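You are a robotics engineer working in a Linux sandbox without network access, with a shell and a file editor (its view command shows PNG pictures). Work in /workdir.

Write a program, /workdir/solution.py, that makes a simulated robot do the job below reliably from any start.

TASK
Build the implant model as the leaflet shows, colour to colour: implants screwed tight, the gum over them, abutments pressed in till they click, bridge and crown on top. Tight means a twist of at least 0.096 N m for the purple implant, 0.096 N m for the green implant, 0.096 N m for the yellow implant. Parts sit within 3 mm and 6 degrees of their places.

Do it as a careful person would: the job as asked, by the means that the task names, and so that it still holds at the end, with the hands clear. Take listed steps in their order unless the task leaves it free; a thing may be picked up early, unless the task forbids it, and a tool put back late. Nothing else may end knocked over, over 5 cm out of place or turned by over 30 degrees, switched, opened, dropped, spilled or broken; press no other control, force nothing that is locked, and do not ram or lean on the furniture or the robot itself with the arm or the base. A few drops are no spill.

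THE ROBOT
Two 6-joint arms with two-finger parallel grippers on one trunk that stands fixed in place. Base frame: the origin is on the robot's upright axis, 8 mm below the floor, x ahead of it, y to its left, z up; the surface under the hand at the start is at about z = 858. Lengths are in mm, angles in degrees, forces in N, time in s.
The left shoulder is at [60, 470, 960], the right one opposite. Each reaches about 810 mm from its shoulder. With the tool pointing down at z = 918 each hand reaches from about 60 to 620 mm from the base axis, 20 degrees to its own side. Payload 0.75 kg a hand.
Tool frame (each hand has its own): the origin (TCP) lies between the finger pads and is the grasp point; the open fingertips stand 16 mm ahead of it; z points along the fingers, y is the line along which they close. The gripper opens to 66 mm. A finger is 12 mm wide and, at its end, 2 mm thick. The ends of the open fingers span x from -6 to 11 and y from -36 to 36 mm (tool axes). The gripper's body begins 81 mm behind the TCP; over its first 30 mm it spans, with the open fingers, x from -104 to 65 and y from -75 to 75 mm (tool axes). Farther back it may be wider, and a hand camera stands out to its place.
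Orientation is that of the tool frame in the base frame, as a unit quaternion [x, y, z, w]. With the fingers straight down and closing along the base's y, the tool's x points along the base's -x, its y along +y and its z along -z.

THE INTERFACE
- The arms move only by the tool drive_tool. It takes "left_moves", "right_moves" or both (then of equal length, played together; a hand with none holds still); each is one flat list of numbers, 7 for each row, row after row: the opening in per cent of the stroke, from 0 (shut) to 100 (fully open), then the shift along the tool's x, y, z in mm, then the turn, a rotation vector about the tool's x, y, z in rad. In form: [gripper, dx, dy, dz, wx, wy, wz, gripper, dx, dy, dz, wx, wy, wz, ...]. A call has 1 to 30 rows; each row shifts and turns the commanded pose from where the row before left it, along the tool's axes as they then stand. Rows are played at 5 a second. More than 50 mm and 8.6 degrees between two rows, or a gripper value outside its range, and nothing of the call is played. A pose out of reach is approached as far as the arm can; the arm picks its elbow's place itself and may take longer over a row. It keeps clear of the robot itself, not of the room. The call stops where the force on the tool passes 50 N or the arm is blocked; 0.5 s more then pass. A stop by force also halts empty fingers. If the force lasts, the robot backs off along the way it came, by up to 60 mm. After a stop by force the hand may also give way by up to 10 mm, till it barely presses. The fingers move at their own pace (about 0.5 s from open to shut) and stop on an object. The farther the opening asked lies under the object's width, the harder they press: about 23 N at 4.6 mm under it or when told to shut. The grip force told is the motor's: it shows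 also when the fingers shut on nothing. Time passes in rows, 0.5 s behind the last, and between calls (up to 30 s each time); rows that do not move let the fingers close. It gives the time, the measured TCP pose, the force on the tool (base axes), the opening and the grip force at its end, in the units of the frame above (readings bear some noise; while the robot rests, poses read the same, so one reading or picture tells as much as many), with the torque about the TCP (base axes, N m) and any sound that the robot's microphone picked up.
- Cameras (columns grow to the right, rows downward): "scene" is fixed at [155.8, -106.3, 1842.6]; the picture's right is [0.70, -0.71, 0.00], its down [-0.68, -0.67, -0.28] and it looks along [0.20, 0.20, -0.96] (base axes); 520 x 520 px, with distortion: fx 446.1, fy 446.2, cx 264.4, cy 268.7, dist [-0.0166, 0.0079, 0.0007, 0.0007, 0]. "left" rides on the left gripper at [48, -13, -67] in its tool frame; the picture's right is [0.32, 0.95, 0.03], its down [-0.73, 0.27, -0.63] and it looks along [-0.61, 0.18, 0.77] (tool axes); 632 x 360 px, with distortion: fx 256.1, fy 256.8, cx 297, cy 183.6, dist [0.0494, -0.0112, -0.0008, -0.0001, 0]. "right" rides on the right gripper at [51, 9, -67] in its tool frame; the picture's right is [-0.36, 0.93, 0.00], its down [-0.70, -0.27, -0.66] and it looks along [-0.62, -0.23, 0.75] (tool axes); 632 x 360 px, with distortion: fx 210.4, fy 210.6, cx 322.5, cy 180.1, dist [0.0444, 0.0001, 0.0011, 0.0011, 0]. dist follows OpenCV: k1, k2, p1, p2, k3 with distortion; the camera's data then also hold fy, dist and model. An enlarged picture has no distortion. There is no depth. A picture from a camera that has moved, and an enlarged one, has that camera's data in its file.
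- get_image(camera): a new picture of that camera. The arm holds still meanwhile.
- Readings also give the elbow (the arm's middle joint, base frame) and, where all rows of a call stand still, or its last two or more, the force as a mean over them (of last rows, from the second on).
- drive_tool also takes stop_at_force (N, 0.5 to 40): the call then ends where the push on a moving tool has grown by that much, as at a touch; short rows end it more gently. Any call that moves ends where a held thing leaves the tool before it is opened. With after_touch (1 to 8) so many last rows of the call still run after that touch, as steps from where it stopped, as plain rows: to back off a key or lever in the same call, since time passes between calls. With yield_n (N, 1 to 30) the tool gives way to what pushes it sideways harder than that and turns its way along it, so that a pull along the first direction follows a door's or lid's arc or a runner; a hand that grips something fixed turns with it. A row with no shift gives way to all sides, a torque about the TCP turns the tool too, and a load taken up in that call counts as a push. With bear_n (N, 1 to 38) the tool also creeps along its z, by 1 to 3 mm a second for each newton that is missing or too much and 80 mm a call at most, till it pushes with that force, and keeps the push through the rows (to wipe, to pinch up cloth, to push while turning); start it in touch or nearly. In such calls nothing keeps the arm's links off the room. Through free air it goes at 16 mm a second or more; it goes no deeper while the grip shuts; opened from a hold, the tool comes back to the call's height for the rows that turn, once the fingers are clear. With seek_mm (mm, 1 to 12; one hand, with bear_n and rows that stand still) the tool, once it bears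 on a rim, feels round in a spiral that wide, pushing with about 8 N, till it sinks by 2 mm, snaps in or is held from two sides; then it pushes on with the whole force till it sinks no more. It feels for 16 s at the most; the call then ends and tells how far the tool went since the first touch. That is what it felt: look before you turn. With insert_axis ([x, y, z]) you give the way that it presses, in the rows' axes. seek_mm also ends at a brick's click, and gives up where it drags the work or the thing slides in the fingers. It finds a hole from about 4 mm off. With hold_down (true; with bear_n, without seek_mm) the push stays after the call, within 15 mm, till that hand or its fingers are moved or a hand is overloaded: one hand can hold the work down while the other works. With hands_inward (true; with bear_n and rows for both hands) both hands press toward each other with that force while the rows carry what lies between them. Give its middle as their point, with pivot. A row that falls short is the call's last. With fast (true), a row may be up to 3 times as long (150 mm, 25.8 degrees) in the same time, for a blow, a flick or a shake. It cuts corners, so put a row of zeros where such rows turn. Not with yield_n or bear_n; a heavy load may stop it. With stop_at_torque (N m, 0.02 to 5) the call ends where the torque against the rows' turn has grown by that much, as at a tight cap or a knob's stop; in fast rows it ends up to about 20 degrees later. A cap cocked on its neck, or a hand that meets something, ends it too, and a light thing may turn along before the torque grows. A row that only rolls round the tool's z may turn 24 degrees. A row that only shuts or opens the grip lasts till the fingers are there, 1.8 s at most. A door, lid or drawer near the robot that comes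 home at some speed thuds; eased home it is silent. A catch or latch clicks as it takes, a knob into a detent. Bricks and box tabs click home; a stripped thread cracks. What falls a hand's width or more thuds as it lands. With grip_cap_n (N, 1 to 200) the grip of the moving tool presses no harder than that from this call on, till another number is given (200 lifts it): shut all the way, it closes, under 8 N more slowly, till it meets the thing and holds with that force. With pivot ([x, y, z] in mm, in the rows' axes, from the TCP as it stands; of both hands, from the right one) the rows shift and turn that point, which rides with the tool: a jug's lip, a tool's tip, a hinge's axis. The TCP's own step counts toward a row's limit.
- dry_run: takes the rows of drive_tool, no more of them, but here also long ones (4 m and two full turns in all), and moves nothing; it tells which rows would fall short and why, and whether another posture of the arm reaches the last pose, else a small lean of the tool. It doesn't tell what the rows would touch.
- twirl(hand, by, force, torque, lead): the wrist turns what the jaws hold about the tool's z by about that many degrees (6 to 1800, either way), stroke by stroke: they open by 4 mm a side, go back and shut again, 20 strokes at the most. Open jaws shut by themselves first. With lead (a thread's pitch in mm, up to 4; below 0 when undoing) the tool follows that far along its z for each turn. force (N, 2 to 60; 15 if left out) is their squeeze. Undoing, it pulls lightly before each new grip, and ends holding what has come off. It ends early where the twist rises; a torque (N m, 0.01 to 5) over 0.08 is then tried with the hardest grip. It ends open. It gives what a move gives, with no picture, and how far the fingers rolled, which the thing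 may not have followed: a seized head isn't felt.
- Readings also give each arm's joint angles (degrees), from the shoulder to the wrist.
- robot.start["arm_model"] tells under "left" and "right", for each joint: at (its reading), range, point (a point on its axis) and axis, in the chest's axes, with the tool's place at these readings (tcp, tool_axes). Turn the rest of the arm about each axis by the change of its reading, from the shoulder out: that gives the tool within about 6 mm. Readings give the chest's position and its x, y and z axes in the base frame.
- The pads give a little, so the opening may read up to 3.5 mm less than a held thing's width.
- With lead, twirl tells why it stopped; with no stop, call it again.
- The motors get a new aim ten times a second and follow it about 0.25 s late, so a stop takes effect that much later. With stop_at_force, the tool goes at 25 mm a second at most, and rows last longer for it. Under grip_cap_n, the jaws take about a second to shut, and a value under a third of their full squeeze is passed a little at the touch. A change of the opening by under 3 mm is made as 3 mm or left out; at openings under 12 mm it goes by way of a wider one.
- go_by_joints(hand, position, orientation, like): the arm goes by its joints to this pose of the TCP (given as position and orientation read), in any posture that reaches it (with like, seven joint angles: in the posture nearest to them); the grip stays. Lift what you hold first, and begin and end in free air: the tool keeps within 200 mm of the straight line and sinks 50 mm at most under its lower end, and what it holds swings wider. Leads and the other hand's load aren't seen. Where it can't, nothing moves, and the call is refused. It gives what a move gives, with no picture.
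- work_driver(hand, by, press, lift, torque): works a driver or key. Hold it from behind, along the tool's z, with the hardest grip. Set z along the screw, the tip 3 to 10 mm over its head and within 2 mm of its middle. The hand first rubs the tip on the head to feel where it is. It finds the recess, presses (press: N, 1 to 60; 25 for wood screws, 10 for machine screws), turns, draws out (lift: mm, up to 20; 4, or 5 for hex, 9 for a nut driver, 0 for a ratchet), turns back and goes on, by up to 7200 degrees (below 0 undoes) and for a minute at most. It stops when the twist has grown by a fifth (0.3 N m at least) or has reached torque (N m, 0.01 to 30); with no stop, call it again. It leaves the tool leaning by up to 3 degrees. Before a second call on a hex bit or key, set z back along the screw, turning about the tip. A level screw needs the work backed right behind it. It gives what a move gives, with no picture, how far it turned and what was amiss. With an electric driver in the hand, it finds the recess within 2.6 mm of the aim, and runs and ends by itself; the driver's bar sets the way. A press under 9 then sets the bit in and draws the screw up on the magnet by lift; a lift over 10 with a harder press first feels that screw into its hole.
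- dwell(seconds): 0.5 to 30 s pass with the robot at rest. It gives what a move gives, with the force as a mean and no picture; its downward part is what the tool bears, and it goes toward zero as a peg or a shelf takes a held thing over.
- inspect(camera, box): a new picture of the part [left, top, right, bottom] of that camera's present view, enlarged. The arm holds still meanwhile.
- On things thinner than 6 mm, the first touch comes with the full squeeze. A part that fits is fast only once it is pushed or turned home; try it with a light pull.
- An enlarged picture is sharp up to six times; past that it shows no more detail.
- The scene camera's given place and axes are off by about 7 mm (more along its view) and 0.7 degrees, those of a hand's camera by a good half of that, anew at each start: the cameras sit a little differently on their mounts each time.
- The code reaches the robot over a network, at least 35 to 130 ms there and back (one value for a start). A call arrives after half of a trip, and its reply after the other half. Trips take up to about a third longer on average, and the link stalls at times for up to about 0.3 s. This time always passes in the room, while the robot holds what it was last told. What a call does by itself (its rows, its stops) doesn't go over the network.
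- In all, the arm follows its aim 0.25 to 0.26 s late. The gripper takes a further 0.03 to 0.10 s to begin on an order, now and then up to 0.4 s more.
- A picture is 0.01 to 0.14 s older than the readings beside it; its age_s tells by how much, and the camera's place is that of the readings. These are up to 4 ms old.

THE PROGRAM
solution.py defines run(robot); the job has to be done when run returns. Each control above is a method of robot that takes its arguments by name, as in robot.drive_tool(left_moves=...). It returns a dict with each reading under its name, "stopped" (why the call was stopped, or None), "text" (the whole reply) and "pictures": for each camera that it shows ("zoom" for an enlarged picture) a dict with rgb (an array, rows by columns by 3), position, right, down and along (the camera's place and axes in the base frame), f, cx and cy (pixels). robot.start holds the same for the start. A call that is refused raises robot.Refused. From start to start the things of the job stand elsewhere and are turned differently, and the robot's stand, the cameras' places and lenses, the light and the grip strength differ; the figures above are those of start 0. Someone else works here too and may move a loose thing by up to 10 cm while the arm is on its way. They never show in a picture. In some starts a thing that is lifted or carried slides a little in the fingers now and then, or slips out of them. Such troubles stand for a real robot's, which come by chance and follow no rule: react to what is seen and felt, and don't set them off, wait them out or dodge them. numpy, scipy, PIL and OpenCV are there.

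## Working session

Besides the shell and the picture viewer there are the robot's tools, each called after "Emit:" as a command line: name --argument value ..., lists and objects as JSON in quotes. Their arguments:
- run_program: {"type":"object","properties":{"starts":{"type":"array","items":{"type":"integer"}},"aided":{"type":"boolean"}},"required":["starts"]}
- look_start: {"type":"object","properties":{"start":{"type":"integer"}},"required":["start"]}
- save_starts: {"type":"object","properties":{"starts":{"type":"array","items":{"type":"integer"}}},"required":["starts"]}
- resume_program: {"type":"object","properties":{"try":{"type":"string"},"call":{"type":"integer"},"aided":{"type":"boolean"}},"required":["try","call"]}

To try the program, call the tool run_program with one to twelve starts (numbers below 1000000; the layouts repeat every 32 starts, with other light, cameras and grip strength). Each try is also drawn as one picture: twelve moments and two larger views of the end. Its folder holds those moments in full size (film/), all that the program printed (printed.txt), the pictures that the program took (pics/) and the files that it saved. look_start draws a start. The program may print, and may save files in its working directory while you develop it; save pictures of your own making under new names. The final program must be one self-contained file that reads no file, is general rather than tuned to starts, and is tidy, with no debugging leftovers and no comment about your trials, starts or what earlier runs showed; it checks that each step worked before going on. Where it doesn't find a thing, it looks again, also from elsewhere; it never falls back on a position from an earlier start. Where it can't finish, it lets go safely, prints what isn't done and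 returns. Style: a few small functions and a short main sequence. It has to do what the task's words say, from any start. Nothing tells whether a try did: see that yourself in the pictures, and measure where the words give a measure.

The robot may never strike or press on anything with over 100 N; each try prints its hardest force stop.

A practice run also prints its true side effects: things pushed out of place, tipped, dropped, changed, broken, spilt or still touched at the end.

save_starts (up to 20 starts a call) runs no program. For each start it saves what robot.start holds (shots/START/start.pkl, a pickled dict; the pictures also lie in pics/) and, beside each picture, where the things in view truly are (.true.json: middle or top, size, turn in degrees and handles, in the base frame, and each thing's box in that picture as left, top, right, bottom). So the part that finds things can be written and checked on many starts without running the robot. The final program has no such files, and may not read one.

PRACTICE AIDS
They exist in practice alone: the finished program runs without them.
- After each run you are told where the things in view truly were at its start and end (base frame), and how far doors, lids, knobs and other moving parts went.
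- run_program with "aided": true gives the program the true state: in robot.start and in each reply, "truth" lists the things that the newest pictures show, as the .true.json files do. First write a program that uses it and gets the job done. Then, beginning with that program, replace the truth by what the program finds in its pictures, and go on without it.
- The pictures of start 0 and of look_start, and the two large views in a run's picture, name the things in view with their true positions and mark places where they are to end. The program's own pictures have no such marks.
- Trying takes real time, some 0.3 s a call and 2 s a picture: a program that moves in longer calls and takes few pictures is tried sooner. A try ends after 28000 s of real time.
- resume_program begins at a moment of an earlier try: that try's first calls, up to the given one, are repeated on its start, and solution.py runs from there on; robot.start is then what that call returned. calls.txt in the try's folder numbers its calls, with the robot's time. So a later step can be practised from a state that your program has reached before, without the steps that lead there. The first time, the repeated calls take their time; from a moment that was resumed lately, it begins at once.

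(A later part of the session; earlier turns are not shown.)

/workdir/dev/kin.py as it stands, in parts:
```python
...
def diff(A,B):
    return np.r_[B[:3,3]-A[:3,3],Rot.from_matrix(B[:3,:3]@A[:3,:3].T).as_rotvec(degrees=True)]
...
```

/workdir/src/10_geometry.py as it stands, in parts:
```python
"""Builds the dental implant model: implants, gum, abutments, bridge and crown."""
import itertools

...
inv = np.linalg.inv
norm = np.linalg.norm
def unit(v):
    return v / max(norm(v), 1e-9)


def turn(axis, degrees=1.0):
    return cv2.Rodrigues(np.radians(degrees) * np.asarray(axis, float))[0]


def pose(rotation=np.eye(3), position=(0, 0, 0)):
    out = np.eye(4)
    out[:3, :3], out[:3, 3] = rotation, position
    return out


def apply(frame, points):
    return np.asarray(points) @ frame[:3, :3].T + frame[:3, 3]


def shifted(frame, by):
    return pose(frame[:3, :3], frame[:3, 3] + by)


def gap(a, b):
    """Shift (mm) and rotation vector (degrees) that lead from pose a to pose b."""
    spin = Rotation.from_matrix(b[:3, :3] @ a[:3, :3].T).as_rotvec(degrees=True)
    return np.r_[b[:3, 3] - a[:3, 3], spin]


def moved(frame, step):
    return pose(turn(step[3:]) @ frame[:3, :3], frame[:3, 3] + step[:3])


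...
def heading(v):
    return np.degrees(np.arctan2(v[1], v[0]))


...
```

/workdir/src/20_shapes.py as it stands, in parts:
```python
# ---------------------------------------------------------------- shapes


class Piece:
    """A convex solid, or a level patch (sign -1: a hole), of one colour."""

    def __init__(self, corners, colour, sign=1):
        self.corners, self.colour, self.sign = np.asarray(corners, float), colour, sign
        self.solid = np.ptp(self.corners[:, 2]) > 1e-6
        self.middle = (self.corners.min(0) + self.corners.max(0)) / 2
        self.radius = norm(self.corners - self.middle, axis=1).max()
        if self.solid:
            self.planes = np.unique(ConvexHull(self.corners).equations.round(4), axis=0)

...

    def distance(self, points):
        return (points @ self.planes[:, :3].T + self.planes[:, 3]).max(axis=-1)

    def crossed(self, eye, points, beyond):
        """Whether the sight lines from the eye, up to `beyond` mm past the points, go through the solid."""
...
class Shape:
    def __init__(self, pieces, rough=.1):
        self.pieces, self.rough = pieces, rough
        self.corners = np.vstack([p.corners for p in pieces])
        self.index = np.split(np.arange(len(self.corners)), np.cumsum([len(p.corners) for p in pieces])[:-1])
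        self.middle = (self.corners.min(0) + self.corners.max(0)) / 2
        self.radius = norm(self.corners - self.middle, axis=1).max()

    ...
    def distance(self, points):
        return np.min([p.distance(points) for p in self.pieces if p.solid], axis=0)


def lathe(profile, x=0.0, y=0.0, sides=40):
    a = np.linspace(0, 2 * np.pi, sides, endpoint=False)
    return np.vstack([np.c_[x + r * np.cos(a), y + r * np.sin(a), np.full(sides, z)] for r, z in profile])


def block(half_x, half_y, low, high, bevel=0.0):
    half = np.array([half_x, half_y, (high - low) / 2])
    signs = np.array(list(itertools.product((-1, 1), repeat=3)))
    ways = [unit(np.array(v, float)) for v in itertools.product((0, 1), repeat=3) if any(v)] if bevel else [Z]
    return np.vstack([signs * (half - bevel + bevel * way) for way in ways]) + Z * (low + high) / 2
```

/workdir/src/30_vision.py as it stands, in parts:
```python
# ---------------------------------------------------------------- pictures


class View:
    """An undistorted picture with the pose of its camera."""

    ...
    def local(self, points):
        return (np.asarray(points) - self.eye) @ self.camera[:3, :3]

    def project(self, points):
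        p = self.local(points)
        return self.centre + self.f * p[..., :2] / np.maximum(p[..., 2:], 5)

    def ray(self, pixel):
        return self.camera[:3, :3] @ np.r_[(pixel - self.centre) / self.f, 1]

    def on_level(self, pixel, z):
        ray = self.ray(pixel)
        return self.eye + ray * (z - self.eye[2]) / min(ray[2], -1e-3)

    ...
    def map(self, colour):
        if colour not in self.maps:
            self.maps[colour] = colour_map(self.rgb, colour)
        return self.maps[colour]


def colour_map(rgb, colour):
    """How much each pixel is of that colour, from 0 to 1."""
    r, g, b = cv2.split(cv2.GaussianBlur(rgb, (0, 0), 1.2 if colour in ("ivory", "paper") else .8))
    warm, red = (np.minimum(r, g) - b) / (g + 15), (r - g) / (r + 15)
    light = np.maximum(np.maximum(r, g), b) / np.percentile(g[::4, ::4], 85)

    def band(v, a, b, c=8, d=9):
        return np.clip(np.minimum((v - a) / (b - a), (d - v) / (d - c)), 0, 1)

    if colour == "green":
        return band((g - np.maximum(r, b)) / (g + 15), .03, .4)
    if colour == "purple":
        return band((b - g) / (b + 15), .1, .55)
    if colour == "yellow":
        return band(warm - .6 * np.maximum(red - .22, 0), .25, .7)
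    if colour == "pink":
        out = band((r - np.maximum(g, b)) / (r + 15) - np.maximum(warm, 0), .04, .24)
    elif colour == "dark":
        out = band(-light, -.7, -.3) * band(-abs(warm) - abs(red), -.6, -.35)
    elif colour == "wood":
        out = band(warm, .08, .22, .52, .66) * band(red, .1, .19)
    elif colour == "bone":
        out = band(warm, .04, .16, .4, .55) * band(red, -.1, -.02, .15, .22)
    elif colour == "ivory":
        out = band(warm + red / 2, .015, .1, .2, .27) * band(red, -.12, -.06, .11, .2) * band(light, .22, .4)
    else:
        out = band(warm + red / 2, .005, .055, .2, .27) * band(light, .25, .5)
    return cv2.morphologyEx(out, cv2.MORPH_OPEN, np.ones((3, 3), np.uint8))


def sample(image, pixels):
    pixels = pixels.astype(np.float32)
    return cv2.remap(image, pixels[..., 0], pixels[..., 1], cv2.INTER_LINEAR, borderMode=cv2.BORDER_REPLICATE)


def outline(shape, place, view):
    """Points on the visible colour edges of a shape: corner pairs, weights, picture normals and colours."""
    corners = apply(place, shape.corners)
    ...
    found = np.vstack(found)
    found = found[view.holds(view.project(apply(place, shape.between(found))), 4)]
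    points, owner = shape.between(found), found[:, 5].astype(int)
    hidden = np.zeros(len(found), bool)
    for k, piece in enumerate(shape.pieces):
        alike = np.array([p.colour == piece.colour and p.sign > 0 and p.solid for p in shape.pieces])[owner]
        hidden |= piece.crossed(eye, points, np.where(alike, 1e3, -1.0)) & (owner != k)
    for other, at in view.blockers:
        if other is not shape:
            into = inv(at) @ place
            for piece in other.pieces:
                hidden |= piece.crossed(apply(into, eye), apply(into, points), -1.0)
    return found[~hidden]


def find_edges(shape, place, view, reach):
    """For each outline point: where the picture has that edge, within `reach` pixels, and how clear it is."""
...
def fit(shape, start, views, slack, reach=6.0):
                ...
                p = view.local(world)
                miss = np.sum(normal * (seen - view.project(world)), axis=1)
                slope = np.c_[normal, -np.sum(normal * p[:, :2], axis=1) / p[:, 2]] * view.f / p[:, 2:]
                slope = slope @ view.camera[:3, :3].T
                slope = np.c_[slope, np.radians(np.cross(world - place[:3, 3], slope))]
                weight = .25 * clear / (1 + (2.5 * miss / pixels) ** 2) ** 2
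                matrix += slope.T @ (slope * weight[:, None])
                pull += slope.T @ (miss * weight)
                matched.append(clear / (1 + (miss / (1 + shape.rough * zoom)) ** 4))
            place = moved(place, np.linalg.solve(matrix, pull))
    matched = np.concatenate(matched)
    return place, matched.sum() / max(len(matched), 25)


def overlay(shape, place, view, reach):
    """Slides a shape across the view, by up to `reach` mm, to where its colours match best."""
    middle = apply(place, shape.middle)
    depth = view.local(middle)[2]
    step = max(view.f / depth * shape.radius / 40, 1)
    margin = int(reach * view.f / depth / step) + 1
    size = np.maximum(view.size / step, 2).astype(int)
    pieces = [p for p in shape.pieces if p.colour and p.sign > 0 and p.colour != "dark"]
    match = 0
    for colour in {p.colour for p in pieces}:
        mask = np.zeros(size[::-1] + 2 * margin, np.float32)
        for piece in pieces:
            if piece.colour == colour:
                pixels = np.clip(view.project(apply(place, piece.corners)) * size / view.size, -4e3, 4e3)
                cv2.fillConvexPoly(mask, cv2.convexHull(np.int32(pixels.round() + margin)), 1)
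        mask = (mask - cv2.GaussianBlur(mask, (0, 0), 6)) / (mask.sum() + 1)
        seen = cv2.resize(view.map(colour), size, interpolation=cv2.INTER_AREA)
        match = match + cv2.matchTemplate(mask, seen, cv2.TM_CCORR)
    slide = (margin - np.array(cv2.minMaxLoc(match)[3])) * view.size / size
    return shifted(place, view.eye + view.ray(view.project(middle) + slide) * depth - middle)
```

```bash
cd /workdir && python - <<'E'
import re
s=open('src/10_geometry.py').read()
s=s.replace('''    return cv2.Rodrigues(np.radians(degrees) * np.asarray(axis, float))[0]''','''    return Rotation.from_rotvec(np.multiply.outer(np.radians(degrees), axis)).as_matrix()''')
s=s.replace('''    out = np.eye(4)
    out[:3, :3], out[:3, 3] = rotation, position
''','''    out = np.zeros(np.shape(rotation)[:-2] + (4, 4))
    out[..., :3, :3], out[..., :3, 3], out[..., 3, 3] = rotation, position, 1
''')
s=s.replace('''    return pose(frame[:3, :3], frame[:3, 3] + by)
''','''    return pose(position=by) @ frame


def backed(tool, by):
    return tool @ pose(position=-by * Z)
''')
open('src/10_geometry.py','w').write(s)

s=open('src/20_shapes.py').read()
s=s.replace('''    def __init__(self, corners, colour, sign=1):''','''    def __init__(self, corners, colour=None, sign=1):''')
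s=s.replace('''        self.middle = (self.corners.min(0) + self.corners.max(0)) / 2
        self.radius = norm(self.corners - self.middle, axis=1).max()
        if self.solid:''','''        self.half = np.ptp(self.corners, axis=0) / 2
        self.middle = self.corners.min(0) + self.half
        self.radius = norm(self.corners - self.middle, axis=1).max()
        if self.solid:''')
s=s.replace('''    def distance(self, points):
        return (points @ self.planes[:, :3].T + self.planes[:, 3]).max(axis=-1)
''','''    def room(self, points, radii):
        """The gaps between balls and the solid; wide ones are given roughly."""
        gaps = norm(np.maximum(abs(points - self.middle) - self.half, 0), axis=1) - radii
        near = np.flatnonzero(gaps < AMPLE)
        for some in np.array_split(near, len(near) // 4000 + 1):
            exact = (points[some] @ self.planes[:, :3].T + self.planes[:, 3]).max(axis=1)
            gaps[some] = np.where(exact > 0, np.maximum(exact - radii[some], gaps[some]), exact - radii[some])
        return gaps
''')
s=s.replace('''    def __init__(self, pieces, rough=.1):
        self.pieces, self.rough = pieces, rough
''','''    def __init__(self, model, scale=1.0):
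        self.pieces = pieces = [Piece(np.multiply(corners, scale), *rest) for corners, *rest in model]
''')
s=s.replace('''        self.middle = (self.corners.min(0) + self.corners.max(0)) / 2
''','''        self.half = np.ptp(self.corners, axis=0) / 2
        self.middle = self.corners.min(0) + self.half
''')
s=s.replace('''    def distance(self, points):
        return np.min([p.distance(points) for p in self.pieces if p.solid], axis=0)
''','''    def room(self, place, points, radii):
        points, gaps = apply(inv(place), points), np.full(len(points), AMPLE)
        near = (abs(points - self.middle) - self.half).max(1) - radii < AMPLE
        if near.any():
            gaps[near] = np.min([p.room(points[near], radii[near]) for p in self.pieces if p.solid], axis=0)
        return np.minimum(gaps, AMPLE)
''')
s=s.replace('''# ---------------------------------------------------------------- shapes

''','''# ---------------------------------------------------------------- shapes

AMPLE = 25.0

''')
open('src/20_shapes.py','w').write(s)
E
cp -r src tmp/src_old 2>/dev/null
python - <<'E'
s=open('/workdir/src/30_vision.py').read()
s=s[:s.index('def overlay')]
s=s.replace("(1 + shape.rough * zoom)","(1 + .15 * zoom)")
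s=s.replace('''        return self.maps[colour]

''','''        return self.maps[colour]

    def paint(self, canvas, points, value, scale=1.0, shift=0):
        if self.local(points)[:, 2].min() > 12:
            pixels = np.clip(self.project(points) * scale + shift, -4e3, 4e3)
            cv2.fillConvexPoly(canvas, cv2.convexHull(np.int32(pixels.round())), value)

    def unexplained(self, colour):
        """The colour map without what the other known things account for."""
        if (colour, "rest") not in self.maps:
            known = np.zeros(self.size[::-1], np.uint8)
            for shape, place in self.blockers:
                for piece in shape.pieces:
                    if piece.sign > 0 and piece.colour in (colour, "paper", LOOKS_LIKE.get(colour, colour)):
                        self.paint(known, apply(place, piece.corners), 1)
            self.maps[colour, "rest"] = self.map(colour) * (1 - cv2.dilate(known, np.ones((5, 5), np.uint8)))
        return self.maps[colour, "rest"]


class Camera:
    """The scene camera, or the one that rides on an arm."""

    def __init__(self, robot, name, arm=None):
        self.robot, self.name, self.arm = robot, name, arm
        self.whole = picture = robot.start["pictures"][name]
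        axes = Rotation.from_matrix(np.transpose([picture[k] for k in ("right", "down", "along")])).as_matrix()
        self.mount = inv(self.carrier()) @ pose(axes, picture["position"])
        self.whites = []

    def carrier(self):
        return self.arm.tool if self.arm else np.eye(4)

    def look(self, points=None, margin=0.0, balance=False):
        """An enlarged picture of these points; with `balance`, it also serves to learn the colour cast."""
        whole = View(self.whole, self.carrier() @ self.mount, 1)
        middle, half = whole.size / 2, whole.size / 2
        if points is not None:
            pixels = np.clip(whole.project(points), 0, whole.size)
            extra = 2 * margin * whole.f / max(whole.local(points)[:, 2].mean(), 40)
            half = half * np.clip(max((np.ptp(pixels, axis=0) + extra) / whole.size), 1 / 6, 1)
            middle = np.clip((pixels.min(0) + pixels.max(0)) / 2, half, whole.size - half)
        box = [int(round(v)) for v in (*(middle - half), *(middle + half))]
        picture = self.robot.inspect(camera=self.name, box=box)["pictures"]["zoom"]
        if balance or not self.whites:
            self.whites.append(colour_cast(picture["rgb"]))
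        return View(picture, whole.camera, np.median(self.whites, axis=0))


def colour_cast(rgb):
    """The hue of the bright, nearly grey pixels, which are mostly the table."""
    rgb = rgb[::3, ::3].reshape(-1, 3) + 1.0
    grey = (rgb.min(1) > .45 * np.percentile(rgb[:, 1], 90)) & (np.ptp(rgb, axis=1) < .2 * rgb.max(1))
    rgb = np.vstack([rgb[grey & (rgb.max(1) < 250)], np.ones(3)])
    return np.median(rgb / rgb.mean(1, keepdims=True), axis=0)

''')
s=s.replace('''        if other is not shape:
            into = inv(at) @ place
            for piece in other.pieces:
                hidden |= piece.crossed(apply(into, eye), apply(into, points), -1.0)
''','''        into = inv(at) @ place
        start, ends = apply(into, eye), apply(into, points)
        sight = unit(apply(into, shape.middle) - start)
        if norm(np.cross(other.middle - start, sight)) < other.radius + shape.radius:
            for piece in other.pieces:
                hidden |= piece.crossed(start, ends, -1.0)
''')
s=s.replace('''# ---------------------------------------------------------------- pictures

''','''# ---------------------------------------------------------------- pictures

LOOKS_LIKE = {"ivory": "bone", "yellow": "wood"}

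''')
s+='''def overlay(shape, place, view, reach):
    """Slides a shape across the view, by up to `reach` mm, to where its colours match best; and how well."""
    middle = apply(place, shape.middle)
    depth = max(view.local(middle)[2], 30)
    step = max(view.f / depth * shape.radius / 30, 1)
    margin = int(reach * view.f / depth / step) + 1
    size = np.maximum(view.size / step, 2).astype(int)
    pieces = [p for p in shape.pieces if p.colour and p.sign > 0]
    match = 0
    for colour in {p.colour for p in pieces}:
        mask = np.zeros(size[::-1] + 2 * margin, np.float32)
        for piece in pieces:
            if piece.colour == colour:
                view.paint(mask, apply(place, piece.corners), 1, size / view.size, margin)
        mask -= cv2.GaussianBlur(mask, (0, 0), 5)
        seen = cv2.resize(view.unexplained(colour), size, interpolation=cv2.INTER_AREA)
        match = match + cv2.matchTemplate(mask, seen, cv2.TM_CCORR) / (abs(mask).sum() / 2 + 1)
    _, best, _, corner = cv2.minMaxLoc(match)
    slide = (margin - np.array(corner)) * view.size / size
    return shifted(place, view.eye + view.ray(view.project(middle) + slide) * depth - middle), best


def blobs(view, colour, level, areas):
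    """Middle and heading, on a level, of each patch of that colour with an area (mm^2) in the range."""
    count, labels, stats, centres = cv2.connectedComponentsWithStats(np.uint8(view.unexplained(colour) > .5))
    for k in range(1, count):
        middle = view.on_level(centres[k], level)
        if areas[0] < stats[k, 4] * (view.local(middle)[2] / view.f) ** 2 < areas[1] and stats[k, 4] > 9:
            way = np.linalg.eigh(np.cov(np.nonzero(labels == k)[::-1]))[1][:, 1]
            yield middle, heading(view.on_level(centres[k] + way, level) - middle)


'''
open('/workdir/src/30_vision.py','w').write(s)
E
cat > src/40_things.py <<'E'
# ---------------------------------------------------------------- the things (mm at full size; the size is measured)

COLOURS = ("yellow", "purple", "green")
HOLE_X = {"yellow": -63, "purple": -21, "green": 63}
JAW_TOP, HEAD_HEIGHT, SHANK_LENGTH, PIN_LENGTH = 57, 14, 30, 9


def jaw_model():
    yield block(86, 23.8, 12, JAW_TOP, 5), "bone"
    yield block(105, 50, 0, 17, 2.1), "dark"
    for colour, bore in zip(COLOURS, (8.8, 9.95, 10.95)):
        yield lathe([(14.4, JAW_TOP)], HOLE_X[colour]), colour
        yield lathe([(bore, JAW_TOP)], HOLE_X[colour]), colour, -1
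        yield lathe([(7.07, 17.1)], HOLE_X[colour], -37), colour


def implant_model(colour, threaded):
    ridge = 7 + COLOURS.index(colour)
    root = ridge - (1.3 if threaded else .5)
    yield lathe([(12, 30), (12, 43), (11, 44)]), colour
    yield lathe([(ridge - 3.3, 0), (root, 2.4 if threaded else 3.4), (root, 31)], sides=24), colour
    for z in range(4, 30, 4) if threaded else ():
        yield lathe([(root, z - 2), (ridge, z), (root, z + 2)], sides=24), colour


def abutment_model(colour):
    pin = 4.4 + .75 * COLOURS.index(colour)
    yield lathe([(pin - 1.2, 0), (pin, 1.2), (pin, 10)]), colour
    yield lathe([(11, 9), (11, 12)]), colour
    yield lathe([(7, 11), (7, 28), (5, 30)]), colour


def gum_model():
    yield block(86, 24, 0, 15, 4.3), "pink"
    for x in HOLE_X.values():
        yield lathe([(13, 15)], x), "pink", -1


def tooth(rings, squareness, cusps, x=0):
    a = np.linspace(0, 2 * np.pi, 40, endpoint=False)
    r = (abs(np.cos(a)) ** squareness + abs(np.sin(a)) ** squareness) ** (-1 / squareness)
    return np.vstack([np.c_[x + half_x * r * np.cos(a), half_y * r * np.sin(a), z - wave * np.cos(cusps * a)]
                      for z, half_x, half_y, wave in rings]), "ivory"


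def crown_model():
    yield tooth([(0, 12.9, 13.1, 0), (6, 16.6, 18.8, 0), (13, 17.7, 18.8, 0), (20, 18.5, 18.4, 0),
                 (26.7, 18.4, 17.4, 1.3), (31, 16.6, 15.2, 2.8)], 2.5, 2)


def bridge_model():
    for x in (-42, 0, 42):
        yield tooth([(0, 15.9, 15.2, 0), (6, 18.7, 19, 0), (13, 20.1, 19, 0), (20, 21.1, 18.7, 0),
                     (25.9, 20.7, 17.7, 1), (29.5, 18.5, 15.1, 3.7)], 3.2, 4, x)


def leaflet_model():
    yield [(x, y + d, z) for x in (-203, 203) for y, z in ((-93, 1), (51, 256)) for d in (0, .5)], "paper"
    yield [(x, y, z) for x in (-200, 200) for y, z in ((-88, 0), (53, 250), (94, 0))], None


def lamp_model():
    yield lathe([(38, 0), (38, 8), (30, 14)], sides=24), "dark"
    yield lathe([(15, 10), (17, 100)], sides=12), "dark"
    yield np.vstack([lathe([(24, 102)], sides=12), lathe([(50, 500)], 30, sides=12)]), None


def fence_model():
    """What may stand round the jaw, in its frame, as long as nothing else has been looked at."""
    yield block(900, 300, 0, 60) + 170 * Y, None
    yield [(x, y, z) for x in (-900, 900) for y, z in ((100, 0), (220, 500), (600, 0), (600, 500))], None


class Thing:
    """attitudes: the rotations in which it may rest, for a heading of zero."""

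    def __init__(self, name, colour, attitudes, *models):
        self.name, self.kind, self.colour, self.attitudes = name, name.split()[-1], colour, attitudes
        self.round = self.kind in ("implant", "abutment")
        self.models, self.place, self.mounted = [list(m) for m in models], None, False
        self.resize(.96)

    def resize(self, scale):
        self.scale, self.shapes = scale, [Shape(model, scale) for model in self.models]
        self.shape = self.shapes[0]

    def corners(self):
        return apply(self.place, self.shape.corners)

    def middle(self):
        return apply(self.place, self.shape.middle)

    def resting(self, rotation, over, level):
        """Its pose with that rotation, its middle over a point and its lowest point on a level."""
        spot = np.asarray(over[:2]) - (rotation @ self.shape.middle)[:2]
        return pose(rotation, [*spot, level - (self.shape.corners @ rotation[2]).min()])

    def fit(self, start, views, slack, reach):
        place, score = fit(self.shape, start, views, slack, reach)
        return fit(self.shapes[1], place, views, slack, 1.2) if self.shapes[1:] else (place, score)


def attitudes(tilt, step, span=360):
    return [turn(Z, yaw) @ turn(Y, tilt) for yaw in range(0, span, step)]


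def make_things():
    ends = attitudes(0, 360) + attitudes(180, 360) + attitudes(45, 45) + attitudes(140, 45)
    things = [Thing("jaw", "bone", attitudes(0, 180), jaw_model()),
              Thing("leaflet", "paper", [], leaflet_model()),
              Thing("gum", "pink", attitudes(0, 180), gum_model()),
              Thing("bridge", "ivory", attitudes(0, 15, 180), bridge_model()),
              Thing("crown", "ivory", attitudes(0, 30, 180), crown_model())]
    for name, height in (("tall stand", 36), ("low stand", 20)):
        things.append(Thing(name, "wood", [np.eye(3), turn(X, 90)], [(block(84, 24, 0, height, 2), "wood")]))
    things += [Thing(f"{which} lamp", "dark", [np.eye(3)], lamp_model()) for which in ("first", "second")]
    for k, colour in enumerate(COLOURS):
        models = implant_model(colour, False), implant_model(colour, True)
        things.append(Thing(f"{colour} implant", colour, attitudes(79 + 2 * k, 20) + ends, *models))
        things.append(Thing(f"{colour} abutment", colour, attitudes(103, 20) + ends, abutment_model(colour)))
    return {thing.name: thing for thing in things}


E
cat > src/50_arm.py <<'E'
# ---------------------------------------------------------------- the arms

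ELBOW, FOREARM, HAND = np.array([59.55, 0, 300]), 300, 199.7
LINKS = [(0 * X, Z), (0 * X, Y), (ELBOW, Y), (0 * X, X), (FOREARM * X, Y), (HAND * X, X)]
LOWEST, HIGHEST = np.array([-130, -70, 25, -166, 14, -168]), np.array([130, 66, 165, 166, 119, 168])
WIDEST = 66.0


def beads(start, end, count, crowding=1.0):
    """A row of balls (x, y, z, radius)."""
    return np.add(start, np.outer(np.linspace(0, 1, count) ** crowding, np.subtract(end, start)))


FINGER = np.vstack([beads((tip, .5, 15.2, .8), (root, 12, -40, 9.5), 11, 1.5)
                    for tip, root in ((-.5, -12), (4, 0), (8.5, 13))]
                   + [beads((-14, 11, z, 12), (20, 11, z, 12), 3) for z in (-54, -68)])
BODY = np.vstack([beads((4, -62, -91, 24), (4, 62, -91, 24), 7), beads((-20, 0, -100, 24), (55, 0, -83, 22), 4),
                  beads((-6, 0, -120, 34), (0, 0, -205, 38), 4)]
                 + [beads((-94, y, -114, 20), (-45, y, -128, 20), 3) for y in (-11, 11)])


def hand_balls(opening):
    finger = FINGER + [0, opening / 2, 0, 0]
    return np.vstack([finger, finger * [1, -1, 1, 1], BODY])


@functools.lru_cache(None)
def hand_shape(opening):
    """The fingers and the gripper's body, a little larger than they are."""
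    tip = [(x, y, 16.5) for x in (-1.5, 9.7) for y in (-.7, 2)]
    waist = [(x, y, -14) for x in (-12.5, 16) for y in (1.8, 16)]
    root = [(x, y, z) for x, z in ((-26, -54), (24, -40), (24, -54)) for y in (2, 24)]
    fingers = [(np.add(corners, opening / 2 * Y) * [1, side, 1],) for side in (-1, 1)
               for corners in (tip + waist, waist + root)]
    return Shape(fingers + [(block(20, 76, -105, -60),), (block(36, 30, -235, -100),),
                            (block(40, 23, -142, -97) - 72 * X,), (block(20, 25, -98, -76) + 50 * X,)])


def fingertips(opening):
    corners = [(x, y, 16) for x in (-.7, 8.9) for y in (-.35, 1.25)]
    corners += [(-11.2, 2.55, -14), (15, 2.55, -14), (-11.2, 8.65, -14), (15, 14.65, -14)]
    return Shape([(np.add(corners, opening / 2 * Y) * [1, side, 1], "dark") for side in (-1, 1)])


FOREARM_SHAPE = Shape([(block(180, 32, -30, 30) + 150 * X,)])
SUBSETS = np.array(list(itertools.product((0, 1), repeat=6))[1:])


class Arm:
    """joints and tool are true values: the motors' readings with the calibrated offsets."""

    def __init__(self, robot, name):
        self.robot, self.name, side = robot, name, 1 if name == "right" else -1
        self.signs, self.shoulder = np.array([side, 1, 1, side, 1, side]), np.array([60, -470 * side, 960])
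        self.parked = np.array([85 * side, -12, 100, 0, 92, 0])
        self.offsets, self.slack, self.opening = np.zeros(6), np.zeros((3, 6)), WIDEST
        self.held = self.grasp = None
        self.note(robot.start)
        self.aim = self.joints
        self.camera = Camera(robot, name, self)

    def frames(self, joints):
        frame, out = pose(position=self.shoulder), []
        for (link, axis), degrees in zip(LINKS, np.transpose(joints - np.array([0, 0, 90, 0, 0, 0]))):
            frame = frame @ pose(turn(axis, degrees), link)
            out.append(frame)
        return out

    def tool_at(self, joints):
        return self.frames(joints)[-1] @ pose(turn(Y, 90))

    def solve(self, tool):
        """The joints for one tool pose or many; out of reach, the elbow comes out straight."""
        x, y, z = np.transpose(tool[..., :3, 3] - HAND * tool[..., :3, 2] - self.shoulder)
        upper, crook = norm(ELBOW), np.arctan2(ELBOW[0], ELBOW[2])
        bend = np.arccos(np.clip((x * x + y * y + z * z - upper ** 2 - FOREARM ** 2) / (2 * upper * FOREARM), -1, 1))
        lean = np.arctan2(np.hypot(x, y), z) - np.arctan2(FOREARM * np.sin(bend), upper + FOREARM * np.cos(bend))
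        arm = np.degrees([np.arctan2(y, x), lean - crook, bend + crook])
        m = turn(Y, 90 - arm[1] - arm[2]) @ turn(Z, -arm[0]) @ tool[..., :3, :3] @ turn(Y, -90)
        wrist = np.degrees([np.arctan2(m[..., 1, 0], -m[..., 2, 0]), np.arccos(np.clip(m[..., 0, 0], -1, 1)),
                            np.arctan2(m[..., 0, 1], m[..., 0, 2])])
        return np.transpose(np.concatenate([arm, wrist]))

    def jacobian(self, joints, point):
        """How a point that rides with the tool shifts (mm), and the tool turns, for a degree of each joint."""
        frames = self.frames(joints)
        axes = np.array([frame[:3, :3] @ axis for frame, (_, axis) in zip(frames, LINKS)])
        return np.c_[np.radians(np.cross(axes, [point - frame[:3, 3] for frame in frames])), axes].T

    def balls(self, joints, opening, load=None):
        """Balls that fill the forearm, the hand and a load (points in the tool frame), for many postures."""
        frames = self.frames(joints)
        hand = hand_balls(opening) if load is None else np.vstack([hand_balls(opening), np.c_[load, 0 * load[:, 0]]])
        forearm = beads((60, 0, 0, 36), (260, 0, 0, 36), 6)
        points = [balls[:, :3] @ frame[:, :3, :3].swapaxes(1, 2) + frame[:, None, :3, 3]
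                  for balls, frame in ((hand, frames[5] @ pose(turn(Y, 90))), (forearm, frames[2]))]
        return np.concatenate(points, axis=1), np.r_[hand[:, 3], forearm[:, 3]]

    def bodies(self):
        return [(hand_shape(round(self.width)), self.tool), (FOREARM_SHAPE, self.frames(self.joints)[2])]

    def note(self, reply):
        """Takes in a reply; the joint and the pose readings are merged, as both are rounded."""
        read = np.delete(reply[f"{self.name}_joint angles"], 2) * self.signs
        told = pose(Rotation.from_quat(reply[f"{self.name}_orientation"]).as_matrix(), reply[f"{self.name}_position"])
        trust = np.repeat([.2, .4], 3)
        slopes = self.jacobian(read, told[:3, 3]) * trust[:, None]
        read += np.linalg.solve(slopes.T @ slopes + np.eye(6), slopes.T @ (gap(self.tool_at(read), told) * trust))
        self.reply, self.joints, self.width = reply, read + self.offsets, reply[f"{self.name}_gripper_width"]
        self.tool = self.tool_at(self.joints)
        if self.held:
            self.held.place = self.tool @ self.grasp
        return reply

    def lag(self, joints, ways):
        """How far the aim must lie from the joints to move each one up (1) or down (-1), or to hold it (0)."""
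        lean, forearm = np.radians([joints[1] + 11, joints[1] + joints[2]])
        load = 5.9 * np.sin(lean) + 3.4 * np.sin(forearm)
        sag, friction = np.array([0, -.3 - .17 * load, -.25, 0, -.05, 0]), [.14, .6 + .09 * load, .55, .22, .3, .13]
        return sag + ways * friction + self.slack[ways + 1, range(6)] - self.offsets

    def play(self, aims, **options):
        """Sends the motors through these aims, one row each."""
        for first in range(0, len(aims), 30):
            tools = self.tool_at(np.array([self.aim, *aims[first:first + 30]]))
            steps = inv(tools[:-1]) @ tools[1:]
            rows = np.c_[np.full(len(steps), 100 * self.opening / WIDEST), steps[:, :3, 3],
                         Rotation.from_matrix(steps[:, :3, :3]).as_rotvec()]
            self.note(self.robot.drive_tool(**{f"{self.name}_moves": rows.ravel().tolist()}, **options))
            self.aim = aims[first:first + 30][-1]
            if self.reply["stopped"]:
                self.relax()
                return False
        return True

    def jump(self, aim):
        tool, self.aim = self.tool_at(aim), aim
        self.note(self.robot.go_by_joints(hand=self.name, position=tool[:3, 3].tolist(),
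                                          orientation=Rotation.from_matrix(tool[:3, :3]).as_quat().tolist(),
                                          like=np.insert(aim * self.signs, 2, 0).tolist()))

    def relax(self):
        """Aims the motors at where they are, after a call that left their aim unknown."""
        self.jump(self.joints + self.lag(self.joints, np.zeros(6, int)))

    def follow(self, path, pace=1.0):
        """Moves through these postures, easing in and out, with the aim leading each joint by its lag."""
        path = np.array([self.joints, *path])
        tools = self.tool_at(fine := subdivide(path))
        turns = Rotation.from_matrix((inv(tools[:-1]) @ tools[1:])[:, :3, :3]).magnitude()
        cost = np.max([norm(np.diff(tools[:, :3, 3], axis=0), axis=1) / 50, np.degrees(turns) / 14,
                       abs(np.diff(fine, axis=0)).max(1) / 16], axis=0) / pace + 1e-6
        share = np.linspace(0, 1, int(1.5 * cost.sum()) + 4)[1:]
        at = np.interp((3 - 2 * share) * share ** 2 * cost.sum(), np.r_[0, cost.cumsum()], range(len(fine)))
        stops = np.transpose([np.interp(at, range(len(fine)), joint) for joint in fine.T])
        ways, aims, passed = np.zeros(6, int), [], path[0]
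        for stop in stops:
            moves = abs(stop - passed) > .15
            ways, passed = np.where(moves, np.sign(stop - passed), ways).astype(int), np.where(moves, stop, passed)
            aims.append(stop + self.lag(stop, ways))
        return self.play(aims, fast=True)

    def line(self, goal, pace=.25):
        step = gap(self.tool, goal)
        return self.follow(self.solve(np.array([moved(self.tool, step * k / 4) for k in (1, 2, 3, 4)])), pace)

    def nudge(self, step):
        """A small move of some joints, from which their lag is learnt."""
        ways, goal = np.sign(step).astype(int), self.joints + step
        aim = goal + self.lag(goal, ways)
        self.play([self.aim + (aim - self.aim) * share for share in (.6, .9, 1)])
        short = (goal - self.joints) * abs(ways)
        stuck = short * ways > np.maximum(.7 * abs(step), abs(step) - .06)
        self.slack[ways + 1, range(6)] += np.clip(.5 * short + .07 * ways * stuck, -.3, .3)
        self.slack = np.clip(self.slack, -.9, .9)
        self.slack[1] = (self.slack[0] + self.slack[2]) / 2

    def settle(self, goal, tolerance, point=(0, 0, 0), tries=14):
        """Brings a point of the tool frame, and the tool's turn, within the tolerance (mm, degrees) of a pose.

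        Each joint moves in small jerks, so only those are moved that are worth their jerk."""
        goal, point = goal @ pose(position=point), pose(position=point)
        for k in range(tries):
            error = gap(self.tool @ point, goal) / tolerance
            if norm(error) < 1 + k / tries:
                return True
            slopes = self.jacobian(self.joints, goal[:3, 3]) / np.array(tolerance)[:, None] * SUBSETS[:, None]
            steps = np.linalg.solve(slopes.swapaxes(1, 2) @ slopes + .02 * np.eye(6), (error @ slopes)[..., None])
            costs = np.sum((error - (slopes @ steps)[..., 0]) ** 2, axis=1) + .09 ** 2 * np.sum(slopes ** 2, axis=(1, 2))
            self.nudge(steps[costs.argmin(), :, 0])
        return norm(gap(self.tool @ point, goal) / tolerance) < 2.5

    def dipped(self, joints, depth):
        """The posture in which the shoulder alone has lowered the tool by that much."""
        return joints + np.eye(6)[1] * np.degrees(depth / norm((self.tool_at(joints)[:3, 3] - self.shoulder)[:2]))

    def dip(self, depth, pace=.12):
        return self.follow([self.dipped(self.joints, depth)], pace)

    def grip(self, opening, **options):
        self.opening = min(opening, WIDEST)
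        self.play([self.aim] * 2, **options)


def subdivide(path, step=2.0):
    return np.vstack([path[:1]] + [np.linspace(a, b, int(abs(b - a).max() / step) + 2)[1:]
                                   for a, b in zip(path[:-1], path[1:])])


def joint_margin(joints):
    return np.minimum(joints - LOWEST, HIGHEST - joints).min(axis=-1)


E
sed -i 's/^import itertools/import functools\nimport itertools/' src/10_geometry.py
```

```text
(no output)
```

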